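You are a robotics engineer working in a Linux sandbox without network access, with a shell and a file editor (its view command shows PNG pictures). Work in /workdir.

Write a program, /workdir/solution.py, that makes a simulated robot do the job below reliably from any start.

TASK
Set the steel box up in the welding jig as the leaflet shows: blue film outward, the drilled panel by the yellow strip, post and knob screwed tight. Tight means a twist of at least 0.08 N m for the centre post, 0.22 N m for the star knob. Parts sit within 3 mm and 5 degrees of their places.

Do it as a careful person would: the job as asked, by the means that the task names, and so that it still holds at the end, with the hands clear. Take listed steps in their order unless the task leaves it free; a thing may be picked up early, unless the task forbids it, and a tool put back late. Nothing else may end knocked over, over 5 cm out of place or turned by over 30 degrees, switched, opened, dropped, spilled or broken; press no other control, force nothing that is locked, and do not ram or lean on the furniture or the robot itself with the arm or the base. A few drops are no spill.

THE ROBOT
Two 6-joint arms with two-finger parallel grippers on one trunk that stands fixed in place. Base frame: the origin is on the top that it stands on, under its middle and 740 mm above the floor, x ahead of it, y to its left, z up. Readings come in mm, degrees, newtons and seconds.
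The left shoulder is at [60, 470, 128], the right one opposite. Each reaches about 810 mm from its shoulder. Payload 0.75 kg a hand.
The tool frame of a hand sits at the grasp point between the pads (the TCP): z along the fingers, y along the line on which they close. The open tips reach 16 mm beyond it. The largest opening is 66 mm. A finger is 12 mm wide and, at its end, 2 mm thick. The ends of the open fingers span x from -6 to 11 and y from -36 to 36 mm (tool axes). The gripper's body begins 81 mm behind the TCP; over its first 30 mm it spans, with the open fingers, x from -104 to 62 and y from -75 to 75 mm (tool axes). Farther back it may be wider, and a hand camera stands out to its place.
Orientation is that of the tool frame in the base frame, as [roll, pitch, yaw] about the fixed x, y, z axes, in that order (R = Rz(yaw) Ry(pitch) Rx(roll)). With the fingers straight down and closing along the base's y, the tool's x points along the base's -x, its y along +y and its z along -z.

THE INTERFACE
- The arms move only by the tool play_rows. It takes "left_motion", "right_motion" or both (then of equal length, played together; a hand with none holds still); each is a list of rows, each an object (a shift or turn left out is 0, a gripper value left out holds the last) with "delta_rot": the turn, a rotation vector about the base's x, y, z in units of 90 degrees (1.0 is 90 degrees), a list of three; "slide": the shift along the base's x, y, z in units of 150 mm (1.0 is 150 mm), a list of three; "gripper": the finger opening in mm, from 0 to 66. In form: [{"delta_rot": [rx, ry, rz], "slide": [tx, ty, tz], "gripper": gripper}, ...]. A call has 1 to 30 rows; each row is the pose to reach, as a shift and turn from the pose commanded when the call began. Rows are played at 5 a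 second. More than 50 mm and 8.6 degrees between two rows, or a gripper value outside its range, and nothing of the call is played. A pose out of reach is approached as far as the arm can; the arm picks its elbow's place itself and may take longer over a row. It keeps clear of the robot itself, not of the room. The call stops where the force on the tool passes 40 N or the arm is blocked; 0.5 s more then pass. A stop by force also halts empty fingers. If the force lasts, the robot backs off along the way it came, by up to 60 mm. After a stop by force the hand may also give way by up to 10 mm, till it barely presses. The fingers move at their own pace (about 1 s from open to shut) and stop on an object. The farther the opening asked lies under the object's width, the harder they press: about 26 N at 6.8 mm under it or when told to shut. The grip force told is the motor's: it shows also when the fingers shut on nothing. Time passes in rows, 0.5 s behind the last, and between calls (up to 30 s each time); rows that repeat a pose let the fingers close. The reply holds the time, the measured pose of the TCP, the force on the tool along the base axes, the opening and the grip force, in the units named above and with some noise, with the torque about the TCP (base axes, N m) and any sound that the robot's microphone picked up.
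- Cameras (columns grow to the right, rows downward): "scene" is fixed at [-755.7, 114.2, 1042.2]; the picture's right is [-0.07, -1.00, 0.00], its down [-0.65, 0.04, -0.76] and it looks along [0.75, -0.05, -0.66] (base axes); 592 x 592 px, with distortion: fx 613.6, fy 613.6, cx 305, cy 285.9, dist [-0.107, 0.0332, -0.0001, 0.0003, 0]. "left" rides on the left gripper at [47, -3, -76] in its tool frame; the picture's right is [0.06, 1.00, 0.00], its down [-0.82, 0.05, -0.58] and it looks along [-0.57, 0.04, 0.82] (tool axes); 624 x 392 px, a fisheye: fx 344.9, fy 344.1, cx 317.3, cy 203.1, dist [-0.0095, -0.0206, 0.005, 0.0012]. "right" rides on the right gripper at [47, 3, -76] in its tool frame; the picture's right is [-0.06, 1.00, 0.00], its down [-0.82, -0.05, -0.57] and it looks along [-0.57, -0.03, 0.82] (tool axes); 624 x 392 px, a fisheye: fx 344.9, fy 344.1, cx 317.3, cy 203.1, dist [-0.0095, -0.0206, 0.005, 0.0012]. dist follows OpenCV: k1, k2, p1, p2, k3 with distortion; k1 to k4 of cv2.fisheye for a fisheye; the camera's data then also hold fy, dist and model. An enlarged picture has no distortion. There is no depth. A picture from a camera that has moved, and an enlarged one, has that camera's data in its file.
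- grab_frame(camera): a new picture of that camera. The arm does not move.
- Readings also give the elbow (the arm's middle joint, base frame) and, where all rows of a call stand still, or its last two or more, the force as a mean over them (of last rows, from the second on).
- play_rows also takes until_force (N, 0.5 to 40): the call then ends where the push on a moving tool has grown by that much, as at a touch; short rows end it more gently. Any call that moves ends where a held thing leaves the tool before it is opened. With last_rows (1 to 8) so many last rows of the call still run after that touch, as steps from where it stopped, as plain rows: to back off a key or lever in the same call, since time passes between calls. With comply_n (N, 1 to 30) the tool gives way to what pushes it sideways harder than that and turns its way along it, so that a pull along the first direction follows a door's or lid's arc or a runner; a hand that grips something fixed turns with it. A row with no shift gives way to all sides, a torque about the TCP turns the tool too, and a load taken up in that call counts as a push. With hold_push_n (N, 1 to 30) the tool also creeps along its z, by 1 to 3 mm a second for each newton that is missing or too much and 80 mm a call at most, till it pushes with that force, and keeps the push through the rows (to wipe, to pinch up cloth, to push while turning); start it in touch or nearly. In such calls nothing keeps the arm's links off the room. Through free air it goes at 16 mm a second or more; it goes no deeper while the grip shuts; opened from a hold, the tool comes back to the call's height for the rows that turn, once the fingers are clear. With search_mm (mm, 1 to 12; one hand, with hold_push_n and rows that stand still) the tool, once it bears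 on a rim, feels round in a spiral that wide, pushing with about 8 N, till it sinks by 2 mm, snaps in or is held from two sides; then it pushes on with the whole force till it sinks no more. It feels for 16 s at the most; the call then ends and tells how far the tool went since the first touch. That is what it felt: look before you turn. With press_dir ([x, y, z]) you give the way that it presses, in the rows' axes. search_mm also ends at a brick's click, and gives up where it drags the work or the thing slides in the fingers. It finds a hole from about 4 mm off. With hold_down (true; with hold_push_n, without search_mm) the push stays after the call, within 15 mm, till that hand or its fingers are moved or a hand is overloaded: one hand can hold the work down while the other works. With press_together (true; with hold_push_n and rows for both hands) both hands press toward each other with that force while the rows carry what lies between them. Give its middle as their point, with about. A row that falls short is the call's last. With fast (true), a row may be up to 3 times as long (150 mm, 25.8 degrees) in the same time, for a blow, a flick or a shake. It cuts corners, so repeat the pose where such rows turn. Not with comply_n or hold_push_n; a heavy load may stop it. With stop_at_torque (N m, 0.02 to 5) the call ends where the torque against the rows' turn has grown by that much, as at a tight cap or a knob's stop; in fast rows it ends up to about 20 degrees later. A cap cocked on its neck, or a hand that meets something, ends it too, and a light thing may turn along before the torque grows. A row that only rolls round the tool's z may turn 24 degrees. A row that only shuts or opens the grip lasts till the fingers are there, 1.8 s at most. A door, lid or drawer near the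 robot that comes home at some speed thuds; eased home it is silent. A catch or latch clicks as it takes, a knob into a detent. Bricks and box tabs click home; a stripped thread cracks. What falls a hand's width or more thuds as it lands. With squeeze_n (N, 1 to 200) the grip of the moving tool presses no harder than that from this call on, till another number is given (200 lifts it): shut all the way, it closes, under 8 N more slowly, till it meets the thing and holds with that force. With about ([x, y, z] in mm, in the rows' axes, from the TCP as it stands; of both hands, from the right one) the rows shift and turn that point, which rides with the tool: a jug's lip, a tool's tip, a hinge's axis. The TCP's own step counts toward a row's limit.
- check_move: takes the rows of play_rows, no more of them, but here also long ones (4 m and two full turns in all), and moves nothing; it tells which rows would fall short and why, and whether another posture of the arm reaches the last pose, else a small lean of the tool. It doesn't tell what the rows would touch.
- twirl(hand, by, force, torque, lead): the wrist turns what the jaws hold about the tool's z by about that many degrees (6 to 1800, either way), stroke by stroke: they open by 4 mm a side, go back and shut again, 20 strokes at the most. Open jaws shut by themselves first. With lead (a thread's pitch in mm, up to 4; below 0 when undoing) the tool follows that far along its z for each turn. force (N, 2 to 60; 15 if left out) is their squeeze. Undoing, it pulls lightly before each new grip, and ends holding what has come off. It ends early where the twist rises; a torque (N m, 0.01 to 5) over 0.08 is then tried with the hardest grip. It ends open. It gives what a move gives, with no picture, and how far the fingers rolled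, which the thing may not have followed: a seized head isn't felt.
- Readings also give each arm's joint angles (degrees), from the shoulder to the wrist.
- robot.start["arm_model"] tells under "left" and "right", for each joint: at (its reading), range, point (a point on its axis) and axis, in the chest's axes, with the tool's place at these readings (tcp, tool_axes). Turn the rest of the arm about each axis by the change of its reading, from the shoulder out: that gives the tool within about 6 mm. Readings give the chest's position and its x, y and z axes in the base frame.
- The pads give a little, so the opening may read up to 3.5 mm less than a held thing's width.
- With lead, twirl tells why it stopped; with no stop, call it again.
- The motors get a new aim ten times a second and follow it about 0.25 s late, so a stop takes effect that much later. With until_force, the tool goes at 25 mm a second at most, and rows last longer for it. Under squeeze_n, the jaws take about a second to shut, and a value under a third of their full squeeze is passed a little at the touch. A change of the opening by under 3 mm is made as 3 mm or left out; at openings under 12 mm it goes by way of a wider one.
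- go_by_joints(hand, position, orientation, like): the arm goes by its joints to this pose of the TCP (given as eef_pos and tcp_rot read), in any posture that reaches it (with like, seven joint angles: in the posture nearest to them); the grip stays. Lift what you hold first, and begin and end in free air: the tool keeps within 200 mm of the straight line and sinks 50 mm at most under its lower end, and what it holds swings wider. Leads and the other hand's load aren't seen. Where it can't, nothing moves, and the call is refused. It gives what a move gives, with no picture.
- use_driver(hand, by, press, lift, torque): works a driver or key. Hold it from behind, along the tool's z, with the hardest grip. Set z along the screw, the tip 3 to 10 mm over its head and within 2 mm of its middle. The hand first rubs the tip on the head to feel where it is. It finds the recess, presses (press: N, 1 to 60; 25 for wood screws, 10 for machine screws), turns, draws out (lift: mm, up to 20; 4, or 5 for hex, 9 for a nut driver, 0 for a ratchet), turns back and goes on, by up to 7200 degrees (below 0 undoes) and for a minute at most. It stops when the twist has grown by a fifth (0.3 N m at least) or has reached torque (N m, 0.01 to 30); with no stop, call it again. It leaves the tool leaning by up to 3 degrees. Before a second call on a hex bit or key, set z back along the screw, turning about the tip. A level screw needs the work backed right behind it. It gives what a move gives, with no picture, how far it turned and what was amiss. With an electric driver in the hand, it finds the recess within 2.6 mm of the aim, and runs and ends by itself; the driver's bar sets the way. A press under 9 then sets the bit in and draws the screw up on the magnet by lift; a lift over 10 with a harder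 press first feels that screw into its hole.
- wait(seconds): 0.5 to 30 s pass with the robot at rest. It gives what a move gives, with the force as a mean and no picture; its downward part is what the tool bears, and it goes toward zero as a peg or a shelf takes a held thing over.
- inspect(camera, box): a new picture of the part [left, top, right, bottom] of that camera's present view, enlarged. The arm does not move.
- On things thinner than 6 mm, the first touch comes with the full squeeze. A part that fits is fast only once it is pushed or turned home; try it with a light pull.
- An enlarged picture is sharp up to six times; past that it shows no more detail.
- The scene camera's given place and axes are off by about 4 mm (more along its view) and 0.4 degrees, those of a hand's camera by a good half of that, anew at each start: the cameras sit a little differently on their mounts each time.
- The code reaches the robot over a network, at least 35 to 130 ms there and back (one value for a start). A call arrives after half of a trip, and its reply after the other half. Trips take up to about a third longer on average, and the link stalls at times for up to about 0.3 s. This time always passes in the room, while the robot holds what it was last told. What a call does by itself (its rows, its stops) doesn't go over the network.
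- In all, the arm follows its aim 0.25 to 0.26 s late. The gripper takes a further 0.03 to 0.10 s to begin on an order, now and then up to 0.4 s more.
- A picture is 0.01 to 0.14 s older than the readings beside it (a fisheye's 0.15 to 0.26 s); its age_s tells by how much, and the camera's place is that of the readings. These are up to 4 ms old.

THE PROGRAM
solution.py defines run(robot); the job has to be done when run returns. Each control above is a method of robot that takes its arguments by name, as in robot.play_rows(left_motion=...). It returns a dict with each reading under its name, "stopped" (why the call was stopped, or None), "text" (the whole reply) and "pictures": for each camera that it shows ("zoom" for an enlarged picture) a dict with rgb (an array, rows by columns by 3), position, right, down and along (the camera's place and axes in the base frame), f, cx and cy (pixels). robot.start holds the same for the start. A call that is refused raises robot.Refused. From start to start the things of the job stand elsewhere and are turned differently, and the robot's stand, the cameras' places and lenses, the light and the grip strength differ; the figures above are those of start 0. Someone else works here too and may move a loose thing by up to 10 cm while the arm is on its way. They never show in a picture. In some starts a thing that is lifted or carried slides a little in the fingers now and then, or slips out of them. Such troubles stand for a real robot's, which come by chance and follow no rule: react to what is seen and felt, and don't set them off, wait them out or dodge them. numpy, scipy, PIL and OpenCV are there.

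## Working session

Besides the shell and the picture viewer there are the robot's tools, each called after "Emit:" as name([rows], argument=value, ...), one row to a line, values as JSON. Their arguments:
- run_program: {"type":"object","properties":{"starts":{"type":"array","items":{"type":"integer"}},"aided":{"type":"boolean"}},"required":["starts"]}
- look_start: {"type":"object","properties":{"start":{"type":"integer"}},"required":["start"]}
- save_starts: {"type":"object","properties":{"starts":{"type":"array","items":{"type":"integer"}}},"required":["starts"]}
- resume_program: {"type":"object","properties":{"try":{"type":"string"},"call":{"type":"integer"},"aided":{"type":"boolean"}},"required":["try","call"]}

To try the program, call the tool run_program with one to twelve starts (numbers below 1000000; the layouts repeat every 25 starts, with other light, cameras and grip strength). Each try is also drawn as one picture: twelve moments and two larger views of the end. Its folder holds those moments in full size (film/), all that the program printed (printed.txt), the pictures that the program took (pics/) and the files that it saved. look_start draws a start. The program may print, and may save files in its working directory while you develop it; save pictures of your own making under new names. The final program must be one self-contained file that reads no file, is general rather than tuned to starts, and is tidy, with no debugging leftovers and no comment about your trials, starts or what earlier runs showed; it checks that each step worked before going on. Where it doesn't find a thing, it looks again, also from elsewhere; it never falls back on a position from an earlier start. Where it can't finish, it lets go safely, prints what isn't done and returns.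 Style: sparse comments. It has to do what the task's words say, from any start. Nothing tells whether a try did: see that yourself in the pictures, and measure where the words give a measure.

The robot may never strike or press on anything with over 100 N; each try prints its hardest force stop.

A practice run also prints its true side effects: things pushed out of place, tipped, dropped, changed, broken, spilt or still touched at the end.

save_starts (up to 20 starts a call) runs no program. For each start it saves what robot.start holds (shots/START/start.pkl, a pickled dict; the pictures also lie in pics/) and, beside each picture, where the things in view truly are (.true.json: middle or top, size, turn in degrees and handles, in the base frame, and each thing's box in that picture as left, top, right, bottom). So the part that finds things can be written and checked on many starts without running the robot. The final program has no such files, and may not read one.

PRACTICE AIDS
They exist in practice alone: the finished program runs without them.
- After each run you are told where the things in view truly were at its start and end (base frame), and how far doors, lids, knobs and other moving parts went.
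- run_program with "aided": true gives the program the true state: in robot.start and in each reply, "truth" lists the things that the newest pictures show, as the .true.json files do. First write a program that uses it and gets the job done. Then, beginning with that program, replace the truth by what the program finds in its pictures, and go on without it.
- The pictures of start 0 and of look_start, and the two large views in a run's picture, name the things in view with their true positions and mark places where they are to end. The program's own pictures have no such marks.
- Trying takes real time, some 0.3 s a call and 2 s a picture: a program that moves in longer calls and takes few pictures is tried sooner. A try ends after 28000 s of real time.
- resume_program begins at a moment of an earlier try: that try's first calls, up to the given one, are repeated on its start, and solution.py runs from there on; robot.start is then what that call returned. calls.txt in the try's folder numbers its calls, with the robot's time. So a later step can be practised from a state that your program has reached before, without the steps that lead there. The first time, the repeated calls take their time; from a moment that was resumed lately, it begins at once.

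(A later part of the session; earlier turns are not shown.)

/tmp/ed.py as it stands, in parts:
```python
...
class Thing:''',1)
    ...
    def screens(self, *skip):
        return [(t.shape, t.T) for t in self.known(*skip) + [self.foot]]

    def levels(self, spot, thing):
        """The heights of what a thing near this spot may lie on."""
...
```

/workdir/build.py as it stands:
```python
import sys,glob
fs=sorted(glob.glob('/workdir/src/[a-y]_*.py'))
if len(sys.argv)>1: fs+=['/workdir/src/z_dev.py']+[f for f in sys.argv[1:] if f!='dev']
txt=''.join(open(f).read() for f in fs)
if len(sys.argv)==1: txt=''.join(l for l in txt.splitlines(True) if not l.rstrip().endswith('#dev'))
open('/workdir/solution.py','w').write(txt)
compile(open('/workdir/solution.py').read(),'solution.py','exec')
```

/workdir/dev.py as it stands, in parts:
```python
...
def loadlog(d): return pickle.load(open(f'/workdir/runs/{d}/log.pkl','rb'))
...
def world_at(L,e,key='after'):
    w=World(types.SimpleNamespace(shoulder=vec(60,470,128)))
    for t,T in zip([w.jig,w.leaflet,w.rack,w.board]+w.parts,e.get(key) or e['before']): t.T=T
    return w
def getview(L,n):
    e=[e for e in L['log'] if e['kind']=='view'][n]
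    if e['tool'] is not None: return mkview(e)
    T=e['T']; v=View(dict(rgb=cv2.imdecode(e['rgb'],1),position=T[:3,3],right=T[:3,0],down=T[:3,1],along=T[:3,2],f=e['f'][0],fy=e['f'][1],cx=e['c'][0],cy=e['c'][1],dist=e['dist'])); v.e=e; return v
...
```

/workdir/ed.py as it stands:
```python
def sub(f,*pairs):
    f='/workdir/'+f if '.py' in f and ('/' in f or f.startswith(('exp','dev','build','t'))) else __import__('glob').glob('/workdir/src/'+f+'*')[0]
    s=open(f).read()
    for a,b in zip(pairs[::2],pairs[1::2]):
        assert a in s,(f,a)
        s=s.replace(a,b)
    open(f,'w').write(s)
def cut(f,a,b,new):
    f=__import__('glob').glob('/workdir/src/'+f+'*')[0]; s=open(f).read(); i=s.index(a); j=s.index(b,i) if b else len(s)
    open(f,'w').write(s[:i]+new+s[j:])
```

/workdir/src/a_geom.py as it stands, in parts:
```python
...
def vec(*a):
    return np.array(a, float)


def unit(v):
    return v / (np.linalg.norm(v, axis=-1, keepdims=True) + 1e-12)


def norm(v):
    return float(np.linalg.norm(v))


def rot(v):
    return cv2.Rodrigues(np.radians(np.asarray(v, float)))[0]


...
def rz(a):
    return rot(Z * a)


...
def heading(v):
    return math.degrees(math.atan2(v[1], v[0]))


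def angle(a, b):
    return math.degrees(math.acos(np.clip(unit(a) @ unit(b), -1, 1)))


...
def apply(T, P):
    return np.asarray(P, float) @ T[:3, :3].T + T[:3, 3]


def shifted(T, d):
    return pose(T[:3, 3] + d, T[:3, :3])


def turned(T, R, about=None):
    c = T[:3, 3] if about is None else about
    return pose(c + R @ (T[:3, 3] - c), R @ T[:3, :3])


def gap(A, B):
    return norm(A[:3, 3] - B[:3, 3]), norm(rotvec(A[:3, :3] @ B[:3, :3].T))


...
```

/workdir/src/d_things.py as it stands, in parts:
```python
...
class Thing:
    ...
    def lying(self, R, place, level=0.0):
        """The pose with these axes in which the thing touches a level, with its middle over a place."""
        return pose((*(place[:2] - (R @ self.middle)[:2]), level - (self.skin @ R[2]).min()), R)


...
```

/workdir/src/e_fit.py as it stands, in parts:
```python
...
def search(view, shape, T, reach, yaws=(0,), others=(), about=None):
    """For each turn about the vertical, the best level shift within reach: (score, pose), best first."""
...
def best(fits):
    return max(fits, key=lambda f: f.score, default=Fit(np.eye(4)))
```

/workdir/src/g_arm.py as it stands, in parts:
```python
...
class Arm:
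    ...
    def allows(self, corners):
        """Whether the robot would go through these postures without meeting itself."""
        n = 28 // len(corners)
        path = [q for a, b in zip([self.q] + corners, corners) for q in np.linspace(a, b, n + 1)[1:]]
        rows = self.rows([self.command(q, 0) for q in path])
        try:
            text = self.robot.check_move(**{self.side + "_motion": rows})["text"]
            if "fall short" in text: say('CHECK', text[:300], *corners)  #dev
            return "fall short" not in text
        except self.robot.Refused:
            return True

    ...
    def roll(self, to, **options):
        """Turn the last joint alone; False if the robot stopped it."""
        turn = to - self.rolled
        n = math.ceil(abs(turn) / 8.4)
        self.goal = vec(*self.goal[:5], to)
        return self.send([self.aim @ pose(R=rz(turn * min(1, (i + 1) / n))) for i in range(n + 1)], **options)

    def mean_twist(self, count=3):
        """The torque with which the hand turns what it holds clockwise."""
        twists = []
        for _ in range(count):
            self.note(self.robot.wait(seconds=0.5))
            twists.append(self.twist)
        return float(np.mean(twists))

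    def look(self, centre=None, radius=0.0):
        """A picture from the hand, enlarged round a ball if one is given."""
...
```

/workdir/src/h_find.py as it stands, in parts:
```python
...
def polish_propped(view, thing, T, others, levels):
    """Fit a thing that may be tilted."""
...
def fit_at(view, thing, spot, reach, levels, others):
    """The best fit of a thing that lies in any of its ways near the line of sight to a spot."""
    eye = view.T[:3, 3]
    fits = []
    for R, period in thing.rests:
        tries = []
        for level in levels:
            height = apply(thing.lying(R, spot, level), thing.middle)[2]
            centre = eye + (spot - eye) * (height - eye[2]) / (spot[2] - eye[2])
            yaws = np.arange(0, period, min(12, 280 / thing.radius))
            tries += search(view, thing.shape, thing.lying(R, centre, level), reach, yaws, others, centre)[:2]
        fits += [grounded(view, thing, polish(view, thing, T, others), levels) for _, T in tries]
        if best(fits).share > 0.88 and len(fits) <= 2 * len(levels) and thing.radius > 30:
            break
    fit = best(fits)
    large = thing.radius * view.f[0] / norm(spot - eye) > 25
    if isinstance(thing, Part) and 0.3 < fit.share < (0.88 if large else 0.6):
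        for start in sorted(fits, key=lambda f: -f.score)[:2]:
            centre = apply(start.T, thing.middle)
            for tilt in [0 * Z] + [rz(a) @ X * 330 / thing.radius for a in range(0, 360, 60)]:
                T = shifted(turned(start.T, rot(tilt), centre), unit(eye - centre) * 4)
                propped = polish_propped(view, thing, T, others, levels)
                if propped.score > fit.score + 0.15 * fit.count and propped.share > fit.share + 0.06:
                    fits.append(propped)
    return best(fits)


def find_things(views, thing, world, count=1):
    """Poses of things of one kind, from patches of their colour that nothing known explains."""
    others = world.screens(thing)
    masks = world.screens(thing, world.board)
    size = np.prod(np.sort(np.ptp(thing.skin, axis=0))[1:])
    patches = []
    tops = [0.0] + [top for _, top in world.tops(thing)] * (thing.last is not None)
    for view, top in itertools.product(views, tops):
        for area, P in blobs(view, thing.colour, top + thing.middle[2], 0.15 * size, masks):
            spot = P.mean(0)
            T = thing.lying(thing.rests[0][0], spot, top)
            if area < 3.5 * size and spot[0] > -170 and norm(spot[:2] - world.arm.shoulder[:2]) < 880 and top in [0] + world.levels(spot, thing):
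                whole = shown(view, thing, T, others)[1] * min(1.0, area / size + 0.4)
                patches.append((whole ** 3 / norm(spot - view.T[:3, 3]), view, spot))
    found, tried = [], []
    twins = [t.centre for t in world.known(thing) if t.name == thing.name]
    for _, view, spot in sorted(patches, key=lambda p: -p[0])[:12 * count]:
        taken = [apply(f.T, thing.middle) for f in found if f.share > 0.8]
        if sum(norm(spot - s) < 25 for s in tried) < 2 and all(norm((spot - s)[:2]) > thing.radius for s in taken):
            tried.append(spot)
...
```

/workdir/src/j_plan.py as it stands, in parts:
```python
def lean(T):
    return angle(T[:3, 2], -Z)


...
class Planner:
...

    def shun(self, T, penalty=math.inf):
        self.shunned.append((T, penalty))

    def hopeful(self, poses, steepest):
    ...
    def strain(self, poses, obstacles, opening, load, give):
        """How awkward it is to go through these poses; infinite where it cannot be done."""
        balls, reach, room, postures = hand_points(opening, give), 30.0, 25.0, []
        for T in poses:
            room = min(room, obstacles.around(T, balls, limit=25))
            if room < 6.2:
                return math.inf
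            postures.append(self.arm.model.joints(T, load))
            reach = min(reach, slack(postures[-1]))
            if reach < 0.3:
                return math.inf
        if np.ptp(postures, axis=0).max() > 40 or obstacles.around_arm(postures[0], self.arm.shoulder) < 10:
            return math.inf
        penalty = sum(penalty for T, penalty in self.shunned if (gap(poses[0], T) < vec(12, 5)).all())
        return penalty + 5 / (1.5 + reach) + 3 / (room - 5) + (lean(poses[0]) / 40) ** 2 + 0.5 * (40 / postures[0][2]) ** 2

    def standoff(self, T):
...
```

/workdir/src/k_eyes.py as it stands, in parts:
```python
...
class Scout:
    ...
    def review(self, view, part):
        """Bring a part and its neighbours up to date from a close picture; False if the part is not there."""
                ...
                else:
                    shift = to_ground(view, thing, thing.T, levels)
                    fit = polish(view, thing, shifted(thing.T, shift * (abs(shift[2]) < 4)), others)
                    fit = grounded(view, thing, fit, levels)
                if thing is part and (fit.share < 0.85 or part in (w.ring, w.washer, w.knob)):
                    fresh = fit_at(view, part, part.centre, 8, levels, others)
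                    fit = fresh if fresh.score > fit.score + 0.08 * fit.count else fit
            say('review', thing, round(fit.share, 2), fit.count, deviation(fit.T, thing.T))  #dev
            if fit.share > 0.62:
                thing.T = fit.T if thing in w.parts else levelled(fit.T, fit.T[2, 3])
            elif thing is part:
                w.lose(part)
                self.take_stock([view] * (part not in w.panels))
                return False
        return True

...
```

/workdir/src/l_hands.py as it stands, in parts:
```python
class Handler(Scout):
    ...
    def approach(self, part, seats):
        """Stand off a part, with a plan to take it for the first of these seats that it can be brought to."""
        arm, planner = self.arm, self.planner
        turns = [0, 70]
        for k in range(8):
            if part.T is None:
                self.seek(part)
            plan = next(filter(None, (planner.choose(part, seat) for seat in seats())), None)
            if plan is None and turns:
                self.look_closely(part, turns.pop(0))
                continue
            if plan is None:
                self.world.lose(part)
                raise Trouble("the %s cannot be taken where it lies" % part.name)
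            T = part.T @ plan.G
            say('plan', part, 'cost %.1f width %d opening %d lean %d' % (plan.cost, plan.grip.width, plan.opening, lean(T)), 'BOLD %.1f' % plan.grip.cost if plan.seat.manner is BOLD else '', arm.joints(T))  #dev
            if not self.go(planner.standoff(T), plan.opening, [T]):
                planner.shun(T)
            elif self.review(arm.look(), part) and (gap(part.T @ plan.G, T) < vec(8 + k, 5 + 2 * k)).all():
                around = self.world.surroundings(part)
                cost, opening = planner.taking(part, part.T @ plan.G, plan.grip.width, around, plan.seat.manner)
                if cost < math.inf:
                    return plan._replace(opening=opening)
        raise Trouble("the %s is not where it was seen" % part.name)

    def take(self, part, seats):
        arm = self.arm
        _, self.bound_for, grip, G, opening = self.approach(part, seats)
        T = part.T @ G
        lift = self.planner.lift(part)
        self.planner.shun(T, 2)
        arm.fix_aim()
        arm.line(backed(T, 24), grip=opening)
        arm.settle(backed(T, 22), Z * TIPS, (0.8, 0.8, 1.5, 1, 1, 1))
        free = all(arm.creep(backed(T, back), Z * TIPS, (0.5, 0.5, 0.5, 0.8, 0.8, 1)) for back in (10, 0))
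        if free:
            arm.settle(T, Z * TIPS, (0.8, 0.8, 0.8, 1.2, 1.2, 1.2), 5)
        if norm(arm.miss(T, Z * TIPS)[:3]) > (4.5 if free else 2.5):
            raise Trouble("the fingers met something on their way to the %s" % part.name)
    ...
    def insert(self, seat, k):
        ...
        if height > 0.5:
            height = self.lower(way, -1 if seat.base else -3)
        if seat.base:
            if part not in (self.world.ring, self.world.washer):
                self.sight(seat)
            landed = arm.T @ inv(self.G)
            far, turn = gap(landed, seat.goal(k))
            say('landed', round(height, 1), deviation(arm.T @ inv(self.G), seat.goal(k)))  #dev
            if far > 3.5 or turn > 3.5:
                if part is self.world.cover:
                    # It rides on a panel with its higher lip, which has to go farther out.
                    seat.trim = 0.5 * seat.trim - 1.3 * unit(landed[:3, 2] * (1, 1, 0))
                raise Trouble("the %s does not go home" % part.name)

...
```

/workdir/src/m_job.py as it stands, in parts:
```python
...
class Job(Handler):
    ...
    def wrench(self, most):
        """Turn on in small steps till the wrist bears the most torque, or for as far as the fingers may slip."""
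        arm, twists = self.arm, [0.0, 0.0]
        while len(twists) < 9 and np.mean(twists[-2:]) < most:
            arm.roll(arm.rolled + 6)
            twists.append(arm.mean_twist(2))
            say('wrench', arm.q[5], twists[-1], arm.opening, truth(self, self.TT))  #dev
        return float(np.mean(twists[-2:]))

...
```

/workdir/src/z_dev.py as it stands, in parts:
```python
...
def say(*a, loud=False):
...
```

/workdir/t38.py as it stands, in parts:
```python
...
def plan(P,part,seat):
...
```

```bash
cd /workdir && awk '($1>=722 && $1<=800) || /TRUTH top/' runs/030_start4/say.txt | grep -v "go [0-9]" | cut -c1-170 | head -48; tail -32 runs/030_start4/say.txt | cut -c1-170
```

```text
723 v88 creep 1.74 1.63 [-0.4 0.4 -2.2 0.1 -0.1 0.1]
724 v88 creep 1.95 1.19 [0.3 0.6 -1.5 0.1 -0.3 -0.1]
734 v89 anchor 0.83 105 [0.7 0.5 -0.5 -0.2 0.0 -0.1]
734 v89 in hand cover 0.91 182 [0.2 0.0 0.2 -0.0 0.1 0.2]
743 v89 at gate 8 0 0 [1.2 -1.1 0.4 -0.4 -0.5 0.1]
744 v89 creep 1.70 5.01 [-0.5 -0.3 -1.8 -0.8 -0.7 -0.3]
746 v89 creep 4.58 10.95 [-1.0 -0.2 -3.8 -0.7 -0.1 -0.0]
746 v90 anchor 0.59 95 [0.3 -0.4 0.4 0.0 -0.1 -0.0]
746 v90 in hand cover 0.88 159 [-0.0 0.3 0.1 1.2 -2.5 1.0]
746 v90 landed 2.80 [-0.4 -0.7 2.6 -3.4 0.3 -0.6]
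   TRUTH top cover [315.0 251.0 102.0] y-135 t4
753 v91 anchor 0.90 403 [0.9 0.4 0.0 -0.2 -0.0 -0.1]
753 v92 afar 0.85 1243 [-2.5 1.7 -2.6 0.2 0.2 0.3]
753 v92 check cover 0.49 308 [-0.5 0.3 -0.1 -1.0 0.7 -0.7] loose 0.74 525 [-0.5 -1.0 3.8 -4.7 -0.3 -0.1]
753 v92 TROUBLE not in place cover
753 v92 plan cover(318,255,101.7 t5 y-135) cost 1.8 width 24 opening 40 lean 4  [-40.0 14.7 96.0 -2.0 74.6 20.6]
762 v93 review cover(318,255,101.7 t5 y-135) 0.86 225 [-0.6 0.3 -1.2 0.8 0.6 -0.2]
767 v93 creep 0.43 1.57 [0.0 -0.0 -0.5 0.3 0.0 -0.3]
768 v93 creep 0.27 0.47 [-0.2 -0.9 0.0 -1.0 -1.2 -0.2]
770 v93 at grip [0.0 -0.3 -0.4 0.2 -0.1 -0.0]
772 v93 gripped 23.00 [-0.1 -0.3 -0.5 0.2 -0.1 -0.0]
774 v93 lifted [-0.4 0.7 0.1 0.1 0.1 -0.2] 23.00
776 v94 anchor 0.00 0 [0.0 0.0 0.0 0.0 0.0 0.0]
776 v94 in hand cover 0.85 189 [-0.1 0.0 -0.4 0.1 0.3 -0.0]
785 v95 anchor 0.00 0 [0.0 0.0 0.0 0.0 0.0 0.0]
785 v95 in hand cover 0.91 202 [0.1 0.0 0.0 -0.1 0.1 -0.1]
787 v95 at gate 42 0 0 [-0.2 -0.1 0.2 -0.6 -0.5 0.1]
788 v95 creep 1.19 1.50 [-0.5 -0.1 -1.5 -0.2 -0.1 -0.1]
791 v96 anchor 0.65 49 [-0.1 -0.2 -0.1 0.0 -0.0 -0.0]
791 v96 in hand cover 0.84 176 [0.1 0.1 0.0 0.1 -0.0 0.0]
791 v96 at gate 8 0 0 [0.2 -0.3 -0.7 -0.0 -0.1 0.0]
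794 v96 creep 1.52 1.43 [-0.9 0.3 -2.5 -0.7 -0.6 -0.2]
795 v96 creep -0.24 -0.29 [-0.2 -0.4 -0.6 -1.0 -1.0 -0.4]
796 v96 creep 0.98 0.56 [-0.0 -0.0 -1.1 -0.1 -0.3 -0.4]
796 v97 anchor 0.86 89 [-0.1 0.2 -0.2 -0.0 -0.0 -0.0]
796 v97 in hand cover 0.92 168 [-0.1 0.0 0.0 -0.1 0.5 -0.1]
796 v97 landed 0.10 [0.8 0.2 0.3 -1.0 0.1 0.5]
   TRUTH top cover [314.0 250.0 98.0] y-135 t0
1154 v113 opened 62.58 0.00 [([315.0, 251.0, 135.0], -43.0, 0)]
1167 v113 REPLY stopped in row 4 (left hand): the torque grew by the amount asked; the commanded pose is now the measured one stopped in row 4 (left hand): the torque gre
1167 v113 rolled False -94.48 -0.26 34.80 [0.1 0.2 0.7 0.3 0.3 0.0] [([315.0, 251.0, 135.0], -63.0, 0)]
1170 v113 wrench -90.04 0.18 34.80 [([315.0, 251.0, 135.0], -68.0, 0)]
1174 v113 wrench -84.22 0.17 34.80 [([315.0, 251.0, 135.0], -73.0, 0)]
1177 v113 wrench -77.99 0.15 34.80 [([315.0, 251.0, 135.0], -80.0, 0)]
1181 v113 wrench -72.13 0.21 34.80 [([315.0, 251.0, 135.0], -86.0, 0)]
1184 v113 wrench -65.76 0.20 34.80 [([315.0, 251.0, 135.0], -92.0, 0)]
1188 v113 wrench -60.13 0.23 34.80 [([315.0, 251.0, 135.0], -98.0, 0)]
1191 v113 wrench -54.10 0.21 34.80 [([315.0, 251.0, 135.0], -104.0, 0)]
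1193 v113 opened 1.65 0.22 [([315.0, 251.0, 135.0], -104.0, 0)]
1197 v113 rolled True -114.94 0.02 34.80 [0.1 0.0 0.5 0.3 0.2 -0.1] [([315.0, 251.0, 135.0], -104.0, 0)]
1201 v113 wrench -109.85 0.22 34.80 [([315.0, 251.0, 135.0], -109.0, 0)]
1204 v113 wrench -103.52 0.25 34.80 [([315.0, 251.0, 135.0], -115.0, 0)]
1208 v113 wrench -97.67 0.24 34.80 [([315.0, 251.0, 135.0], -121.0, 0)]
1211 v113 wrench -91.78 0.22 34.80 [([315.0, 251.0, 135.0], -126.0, 0)]
1215 v113 wrench -85.99 0.26 34.80 [([315.0, 251.0, 135.0], -132.0, 0)]
1218 v113 wrench -79.96 0.26 34.80 [([315.0, 251.0, 135.0], -138.0, 0)]
1222 v113 wrench -74.04 0.31 34.80 [([315.0, 251.0, 135.0], -144.0, 0)]
1224 v113 opened -38.39 0.29 [([315.0, 251.0, 135.0], -144.0, 0)]
1228 v113 rolled True -134.35 0.07 34.80 [0.2 0.6 0.5 0.4 0.2 -0.1] [([315.0, 251.0, 135.0], -144.0, 0)]
1231 v113 wrench -129.48 0.34 34.80 [([315.0, 251.0, 135.0], -149.0, 0)]
1235 v113 wrench -123.31 0.35 34.80 [([315.0, 251.0, 135.0], -155.0, 0)]
1238 v113 wrench -117.46 0.36 34.80 [([315.0, 251.0, 135.0], -161.0, 0)]
1242 v113 wrench -112.36 0.82 35.00 [([315.0, 251.0, 135.0], -163.0, 0)]
1244 v113 opened -59.64 0.59 [([315.0, 251.0, 135.0], -163.0, 0)]
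   TRUTH thrust washer [314.0 252.0 118.0] y-168 t0
   TRUTH star knob [315.0 251.0 135.0] y-163 t0
1247 v114 anchor 0.92 480 [0.4 -0.2 -0.7 0.4 0.2 -0.2]
1247 v114 check star knob 0.84 146 [-0.4 1.1 -0.5 -0.0 -0.0 1.7] loose 0.97 166 [0.0 1.1 -1.3 -0.2 -2.5 1.8]
1247 v114 TIGHT star knob 0.59
1247 v114 DONE
```

```bash
cd /workdir && awk '($1>=585 && $1<=665)' runs/030_start16/say.txt | grep -v "go [0-9]" | cut -c1-170 | head -70
```

```text
587 v69 rack 0.72 468 [-0.2 0.3 0.0 0.1 0.1 0.2]
587 v69 review short panel(420,488,45.2 t0 y142) 0.92 65 [0.0 0.0 -0.0 -0.0 -0.0 -0.3]
587 v69 review peg board(555,371,5.3 t0 y52) 1.00 89 [0.0 -1.6 -0.6 -0.1 0.0 -0.1]
591 v69 creep 0.78 0.09 [-0.7 -0.4 -1.0 0.1 -1.5 0.0]
592 v69 creep 0.22 1.19 [0.9 -0.3 0.2 0.2 -0.5 -0.1]
596 v69 at grip [-0.7 -0.4 0.1 0.1 -0.1 0.1]
597 v69 gripped 1.20 [-1.2 -0.4 0.1 0.1 0.1 0.0]
599 v69 lifted [0.5 -0.2 -0.4 -0.0 0.1 -0.2] 1.20
605 v70 anchor 0.87 1321 [-0.4 0.3 -0.2 -0.3 -0.0 0.0]
605 v71 afar 0.92 1853 [2.8 0.0 -3.0 0.2 0.1 -0.0]
605 v71 in hand short panel 0.87 261 [0.5 -0.2 1.8 -0.5 -0.3 0.0]
612 v72 anchor 0.82 939 [-0.7 0.4 0.2 -0.5 -0.1 0.1]
612 v73 afar 0.94 1445 [2.7 -0.2 -3.0 0.4 0.1 -0.1]
612 v73 in hand short panel 0.90 245 [0.7 0.1 0.4 0.1 -0.4 -0.2]
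616 v73 at gate 23 0 0 [0.2 -0.1 0.5 0.6 -0.7 -0.0]
617 v73 creep 0.76 0.70 [-0.2 -0.4 -1.3 -0.3 -1.2 -0.1]
619 v73 creep 0.28 5.36 [1.4 -0.7 0.1 0.1 -0.8 -0.2]
620 v73 creep 3.31 8.67 [-3.2 2.8 -4.8 0.5 -0.6 -0.3]
620 v74 anchor 0.74 669 [-0.9 0.6 0.0 -0.2 -0.0 0.2]
620 v75 afar 0.89 1246 [2.7 -0.5 -2.5 0.1 0.2 -0.2]
620 v75 in hand short panel 0.86 192 [0.3 -0.2 -0.4 -0.7 -5.2 -0.3]
620 v75 landed 3.80 [-2.1 -0.5 4.4 -1.4 5.6 0.4]
620 v75 TROUBLE the short panel does not go home
623 v75 recover 1.20 True
627 v76 in hand short panel 0.73 43 [0.0 0.0 0.0 -0.0 0.0 0.3]
628 v77 anchor 0.86 1262 [-0.7 0.1 0.2 -0.3 -0.0 0.0]
628 v78 afar 0.79 1593 [0.9 -0.8 -1.3 0.4 0.2 0.2]
628 v78 in hand short panel 0.83 249 [1.6 0.1 0.2 0.1 -0.8 0.4]
643 v79 anchor 0.78 869 [-1.4 0.7 -0.1 -0.4 0.0 0.1]
643 v80 afar 0.80 1154 [2.3 -1.0 -1.5 0.6 -0.0 0.0]
643 v80 in hand short panel 0.88 236 [0.2 -0.1 -0.0 0.5 -0.3 0.0]
643 v80 at gate 23 0 0 [0.2 0.0 -0.0 0.5 -0.5 -0.2]
644 v80 creep 0.99 1.11 [-0.5 0.6 -1.7 0.3 -1.2 -0.2]
646 v80 creep 0.40 1.67 [0.2 -0.2 -0.1 0.5 -0.5 -0.2]
647 v80 creep 0.31 3.16 [-0.5 0.6 -0.8 0.3 -1.2 -0.0]
647 v81 anchor 0.79 683 [-1.0 0.5 -0.1 -0.5 -0.1 0.1]
647 v82 afar 0.76 931 [1.1 -1.1 -0.8 0.8 0.2 0.1]
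647 v82 in hand short panel 0.79 165 [-0.7 -0.0 -0.1 -0.6 0.1 -0.4]
647 v82 landed -0.20 [0.5 -0.4 -0.0 -1.6 0.4 0.2]
654 v83 anchor 0.84 1117 [-1.1 0.9 0.4 -0.3 -0.0 -0.0]
654 v84 afar 0.81 1398 [0.7 -1.8 -1.0 0.5 0.3 0.4]
654 v84 check short panel 0.84 260 [0.9 -0.7 -0.6 -0.4 -0.1 0.3] loose 0.89 251 [1.0 -1.0 -0.6 -0.7 -0.2 0.4]
654 v84 MOUNTED short panel
654 v84 plan short panel(448,524,45.2 t0 y142) cost 1.1 width 2 opening 18 lean 0  [7.4 23.8 91.2 4.0 65.4 43.9]
660 v85 rack 0.70 442 [0.3 0.0 0.2 -0.1 -0.2 -0.0]
660 v85 review short panel(448,525,45.3 t0 y142) 1.00 71 [0.1 -0.0 -0.0 0.0 -0.0 -0.2]
660 v85 review peg board(556,370,4.7 t0 y52) 1.00 106 [2.2 0.3 0.1 -0.1 0.0 -0.1]
665 v85 creep 1.06 1.69 [-1.0 0.1 -1.3 0.3 -1.0 -0.2]
```

```bash
cd /workdir && python3 - <<'E'
import glob,re
for f in sorted(glob.glob('runs/0[23]*/say.txt')):
    if f<'runs/027': continue
    cur=[];out=[]
    for l in open(f):
        m=re.match(r'\d+ v\d+ wrench (\S+) (\S+) (\S+) \[(?:\(\[.*?\], (\S+),)?',l)
        if m: cur.append('%d:%s'%(float(m[4] or 0),m[2][1:] if m[2][0]=='0' else m[2]))
        elif ' rolled ' in l and cur: cur.append('|')
        elif 'TIGHT' in l: print(f[5:-8].replace('_start','_'),l.split()[-2][:4],' '.join(cur)); cur=[]
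E
```

```text
028_0 post -133:.20 -136:.21 -136:.19 -136:.12 -136:.14 -136:.19 -136:.18
028_1 post 82:.15 76:.16 71:.25 71:.20
028_1 knob -19:.13 -25:.15 -31:.16 -37:.16 -43:.19 -49:.18 -55:.19 | -62:.18 -68:.23 -75:.22 -80:.21 -86:.25 -92:.42 -98:.29
028_17 post 102:.21 97:.22 97:.17 97:.17 97:.10 97:.19 97:.18
028_2 post 93:.16 93:.16 93:.15 93:.22 93:.20 93:.14 93:.15
028_2 knob 102:.16 96:.21 90:.19 84:.21 78:.22 72:.21 66:.21 | 59:.23 52:.20 47:.27 41:.28 35:.30 29:.32 23:.35
028_3 post 89:.16 88:.23 88:.14 88:.19 88:.24 88:.23
028_5 post -82:.17 -85:.26 -85:.24
029_0 post 126:.20 121:.11 119:.24 119:.20 119:.14 119:.13 119:.20
029_11 post -31:.18 -35:.18 -41:.18 -41:.14 -41:.09 -41:.13 -41:.17
029_11 knob -133:.15 -138:.19 -145:.19 -150:.18 -156:.25 -162:.21 -168:.23 | -172:.22 -178:.27 176:.27 170:.24 164:.34 159:.34 153:.35
029_14 post 115:.17 111:.19 111:.15 106:.20 104:.23 104:.18 104:.18
029_17 post 103:.18 98:.23 98:.25
029_3 post 91:.17 87:.24 87:.19 87:.15 87:.20 87:.29
029_3 knob 50:.19 44:.18 38:.16 32:.20 26:.22 20:.21 14:.20 | 9:.25 3:.23 -3:.26 -9:.28 -15:.29 -21:.31 -26:.32 | -32:.33 -38:.35 -43:.48
029_5 post 87:.18 82:.25 80:.28
029_5 knob 162:.19 156:.18 150:.25 144:.24 138:.24 132:.24 126:.28 | 121:.25 115:.27 109:.27 104:.30 98:.33 92:.34 86:.36
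030_0 post 127:.20 122:.23 120:.18 120:.16 120:.10 120:.20 120:.18
030_0 knob 59:.15 53:.16 47:.18 41:.22 35:.19 29:.23 23:.22 | 16:.23 10:.26 5:.30 -1:.29 -7:.36 -13:.31 -19:.35
030_10 post 70:.14 67:.12 67:.14 63:.12 59:.14 59:.21 59:.13
030_10 knob -8:.15 -13:.20 -20:.17 -26:.20 -32:.21 -38:.22 -43:.21 | -49:.24 -55:.29 -61:.31 -66:.30 -73:.31 -78:.33 -84:.31 | -89:.34 -95:.54
030_16 post 93:.21 92:.23 92:.18 92:.18 92:.26 92:.23
030_16 knob 103:.17 96:.18 90:.18 85:.20 78:.25 72:.30 66:.26 | 61:.23 55:.24 49:.22 43:.35 38:.37
030_18 post 124:.21 120:.18 119:.24 119:.22
030_18 knob 111:.18 105:.20 99:.20 93:.23 87:.21 81:.24 75:.21 | 70:.24 65:.27 59:.28 53:.30 47:.32 41:.32 35:.32 | 30:.33 24:.36 19:.52
030_4 post 126:.20 121:.19 118:.13 118:.17 118:.13 118:.20 118:.24
030_4 knob -68:.18 -73:.17 -80:.15 -86:.21 -92:.20 -98:.23 -104:.21 | -109:.22 -115:.25 -121:.24 -126:.22 -132:.26 -138:.26 -144:.31 | -149:.34 -155:.35 -161:.36 -163:.82
030_6 post 85:.17 81:.26 81:.30
```

```bash
cd /workdir && python3 - <<'E'
from ed import *
sub('g_arm','''        """Whether the robot would go through these postures without meeting itself."""
        n = 28 // len(corners)
''','''        """Whether the robot would go through these postures without meeting itself, even if folded a little more."""
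        n, corners = 28 // len(corners), [q + (0, 0, 1.2 * (q[2] > 120), 0, 0, 0) for q in corners]
''')
sub('j_plan','''    def shun(self, T, penalty=math.inf):
        self.shunned.append((T, penalty))
''','''    def shun(self, T, penalty=4.0):
        """Make a pose dearer; from a penalty of 4 on it is not tried again."""
        self.shunned.append((T, penalty))
''','''        penalty = sum(penalty for T, penalty in self.shunned if (gap(poses[0], T) < vec(12, 5)).all())
        return penalty + 5 / (1.5 + reach) + 3 / (room - 5) + (lean(poses[0]) / 40) ** 2 + 0.5 * (40 / postures[0][2]) ** 2
''','''        penalty = sum(penalty for T, penalty in self.shunned if (gap(poses[0], T) < vec(12, 7)).all())
        bend = 0.5 * (40 / postures[0][2]) ** 2 + (max(0, postures[0][2] - 125) / 14) ** 2
        return bend + 5 / (1.5 + reach) + 3 / (room - 5) + (lean(poses[0]) / 40) ** 2 + (penalty if penalty < 4 else math.inf)
''')
sub('l_hands','''        turns = [0, 70]
        for k in range(8):
''','''        turns, looks = [0, 70], 0
        for _ in range(24):
''','''                planner.shun(T)
            elif self.review(arm.look(), part) and (gap(part.T @ plan.G, T) < vec(8 + k, 5 + 2 * k)).all():
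''','''                planner.shun(T)
                continue
            if self.review(arm.look(), part) and (gap(part.T @ plan.G, T) < vec(8 + looks, 5 + 2 * looks)).all():
''','''                    return plan._replace(opening=opening)
''','''                    return plan._replace(opening=opening)
            looks += 1
            if looks > 6:
                break
''','self.planner.shun(T, 2)','self.planner.shun(T, 1.5)',
'''            if far > 3.5 or turn > 3.5:
''','''            if far > 3.5 or turn > (2.3 if part is self.world.cover else 3.5):
''')
sub('k_eyes','''            if fit.share > 0.62:
''','''            if fit.share > 0.62 and (thing is part or gap(fit.T, thing.T)[0] < 20):
''')
cut('m_job','        arm, twists = self.arm, [0.0, 0.0]','            twists.append','''        arm, twists, end = self.arm, [0.0, 0.0], self.arm.rolled + 41
        while arm.rolled < end and len(twists) < 14 and np.mean(twists[-2:]) < most:
            arm.roll(arm.rolled + (3 if max(twists) > 0.29 else 6))
''')
cut('h_find','    fit = best(fits)\n    large','def find_things(','''    large = thing.radius * view.f[0] / norm(spot - eye) > 25

    def try_propped(starts):
        fit = best(fits)
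        for T in starts:
            propped = polish_propped(view, thing, T, others, levels)
            if propped.score > fit.score + 0.15 * fit.count and propped.share > fit.share + 0.06:
                fits.append(propped)

    if isinstance(thing, Part) and 0.3 < best(fits).share < (0.88 if large else 0.6):
        tilts = [0 * Z] + [rz(a) @ X * 330 / thing.radius for a in range(0, 360, 60)]
        try_propped([shifted(turned(start.T, rot(tilt), apply(start.T, thing.middle)), unit(eye - spot) * 4)
                     for start in sorted(fits, key=lambda f: -f.score)[:2] for tilt in tilts])
    if isinstance(thing, Part) and large and thing.radius < 70 and 0.3 < best(fits).share < 0.8:
        try_propped(tumbled(view, thing, apply(best(fits).T, thing.middle), max(levels), others))
    return best(fits)


def tumbled(view, thing, spot, level, others):
    """The likeliest poses of a part that may have fallen any way up."""
    eye, tries = view.T[:3, 3], []
    for tilt in range(0, 181, 20):
        for spin in np.arange(0, thing.period, 20 / max(0.01, math.sin(math.radians(tilt)))):
            R = rot(X * tilt) @ rz(spin)
            height = apply(thing.lying(R, spot, level), thing.middle)[2]
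            centre = eye + (spot - eye) * (height - eye[2]) / (spot[2] - eye[2])
            tries += search(view, thing.shape, thing.lying(R, centre, level), 12, range(0, 360, 15), others, centre)[:1]
    return [T for _, T in sorted(tries, key=lambda t: -t[0])[:12]]


''')
E
cat > t51.py <<'E'
from dev import *
import time
L=loadlog('030_start18')
for n in (47,49,50,52,53,56,61):
    v=getview(L,n); w=world_at(L,v.e,'before')
    part=min(w.blocks,key=lambda b: 0 if b.T is None else norm(b.centre-(284,276,30)))
    for b in w.blocks:
        if b.T is not None and norm(b.centre-(284,276,30))<25: part=b
    spot=vec(284,276,30); t=time.time()
    f=fit_at(v,part,spot,10,w.levels(spot,part),w.screens(part))
    print(n,round(f.share,2),f.count,apply(f.T,part.middle),angle(f.T[:3,2],Z),heading(f.T[:3,0]),time.time()-t)
E
python3 t51.py
```

```text
47 0.77 267 [282.88 274.29  36.4 ] 21.006847843648366 36.20434489216235 13.403533220291138
49 0.91 115 [279.   280.62  31.  ] 167.32319905897654 -143.42690997918538 1.4800512790679932
50 0.9 179 [282.62 276.08  22.8 ] 173.73051088891043 -142.86591203753477 1.9025681018829346
52 0.9 264 [283.4  274.48  36.57] 23.470434067671377 36.0154664805616 15.359647274017334
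53 0.93 278 [283.08 274.8   36.85] 23.63188674324358 36.07175308009563 15.356116533279419
56 0.84 253 [284.19 274.25  36.02] 22.99270334553231 35.81685370718451 18.018292903900146
61 0.87 256 [283.04 274.06  36.77] 23.1122150134944 36.36585168722795 16.808918237686157
```

```bash
cd /workdir && python3 - <<'E'
from ed import *
sub('h_find','''            if propped.score > fit.score + 0.15 * fit.count and propped.share > fit.share + 0.06:
''','''            if propped.score > fit.score + 0.15 * fit.count and (thing.radius > 30 or propped.share > fit.share + 0.06):
''')
E
python3 build.py dev
```

```text
(no output)
```

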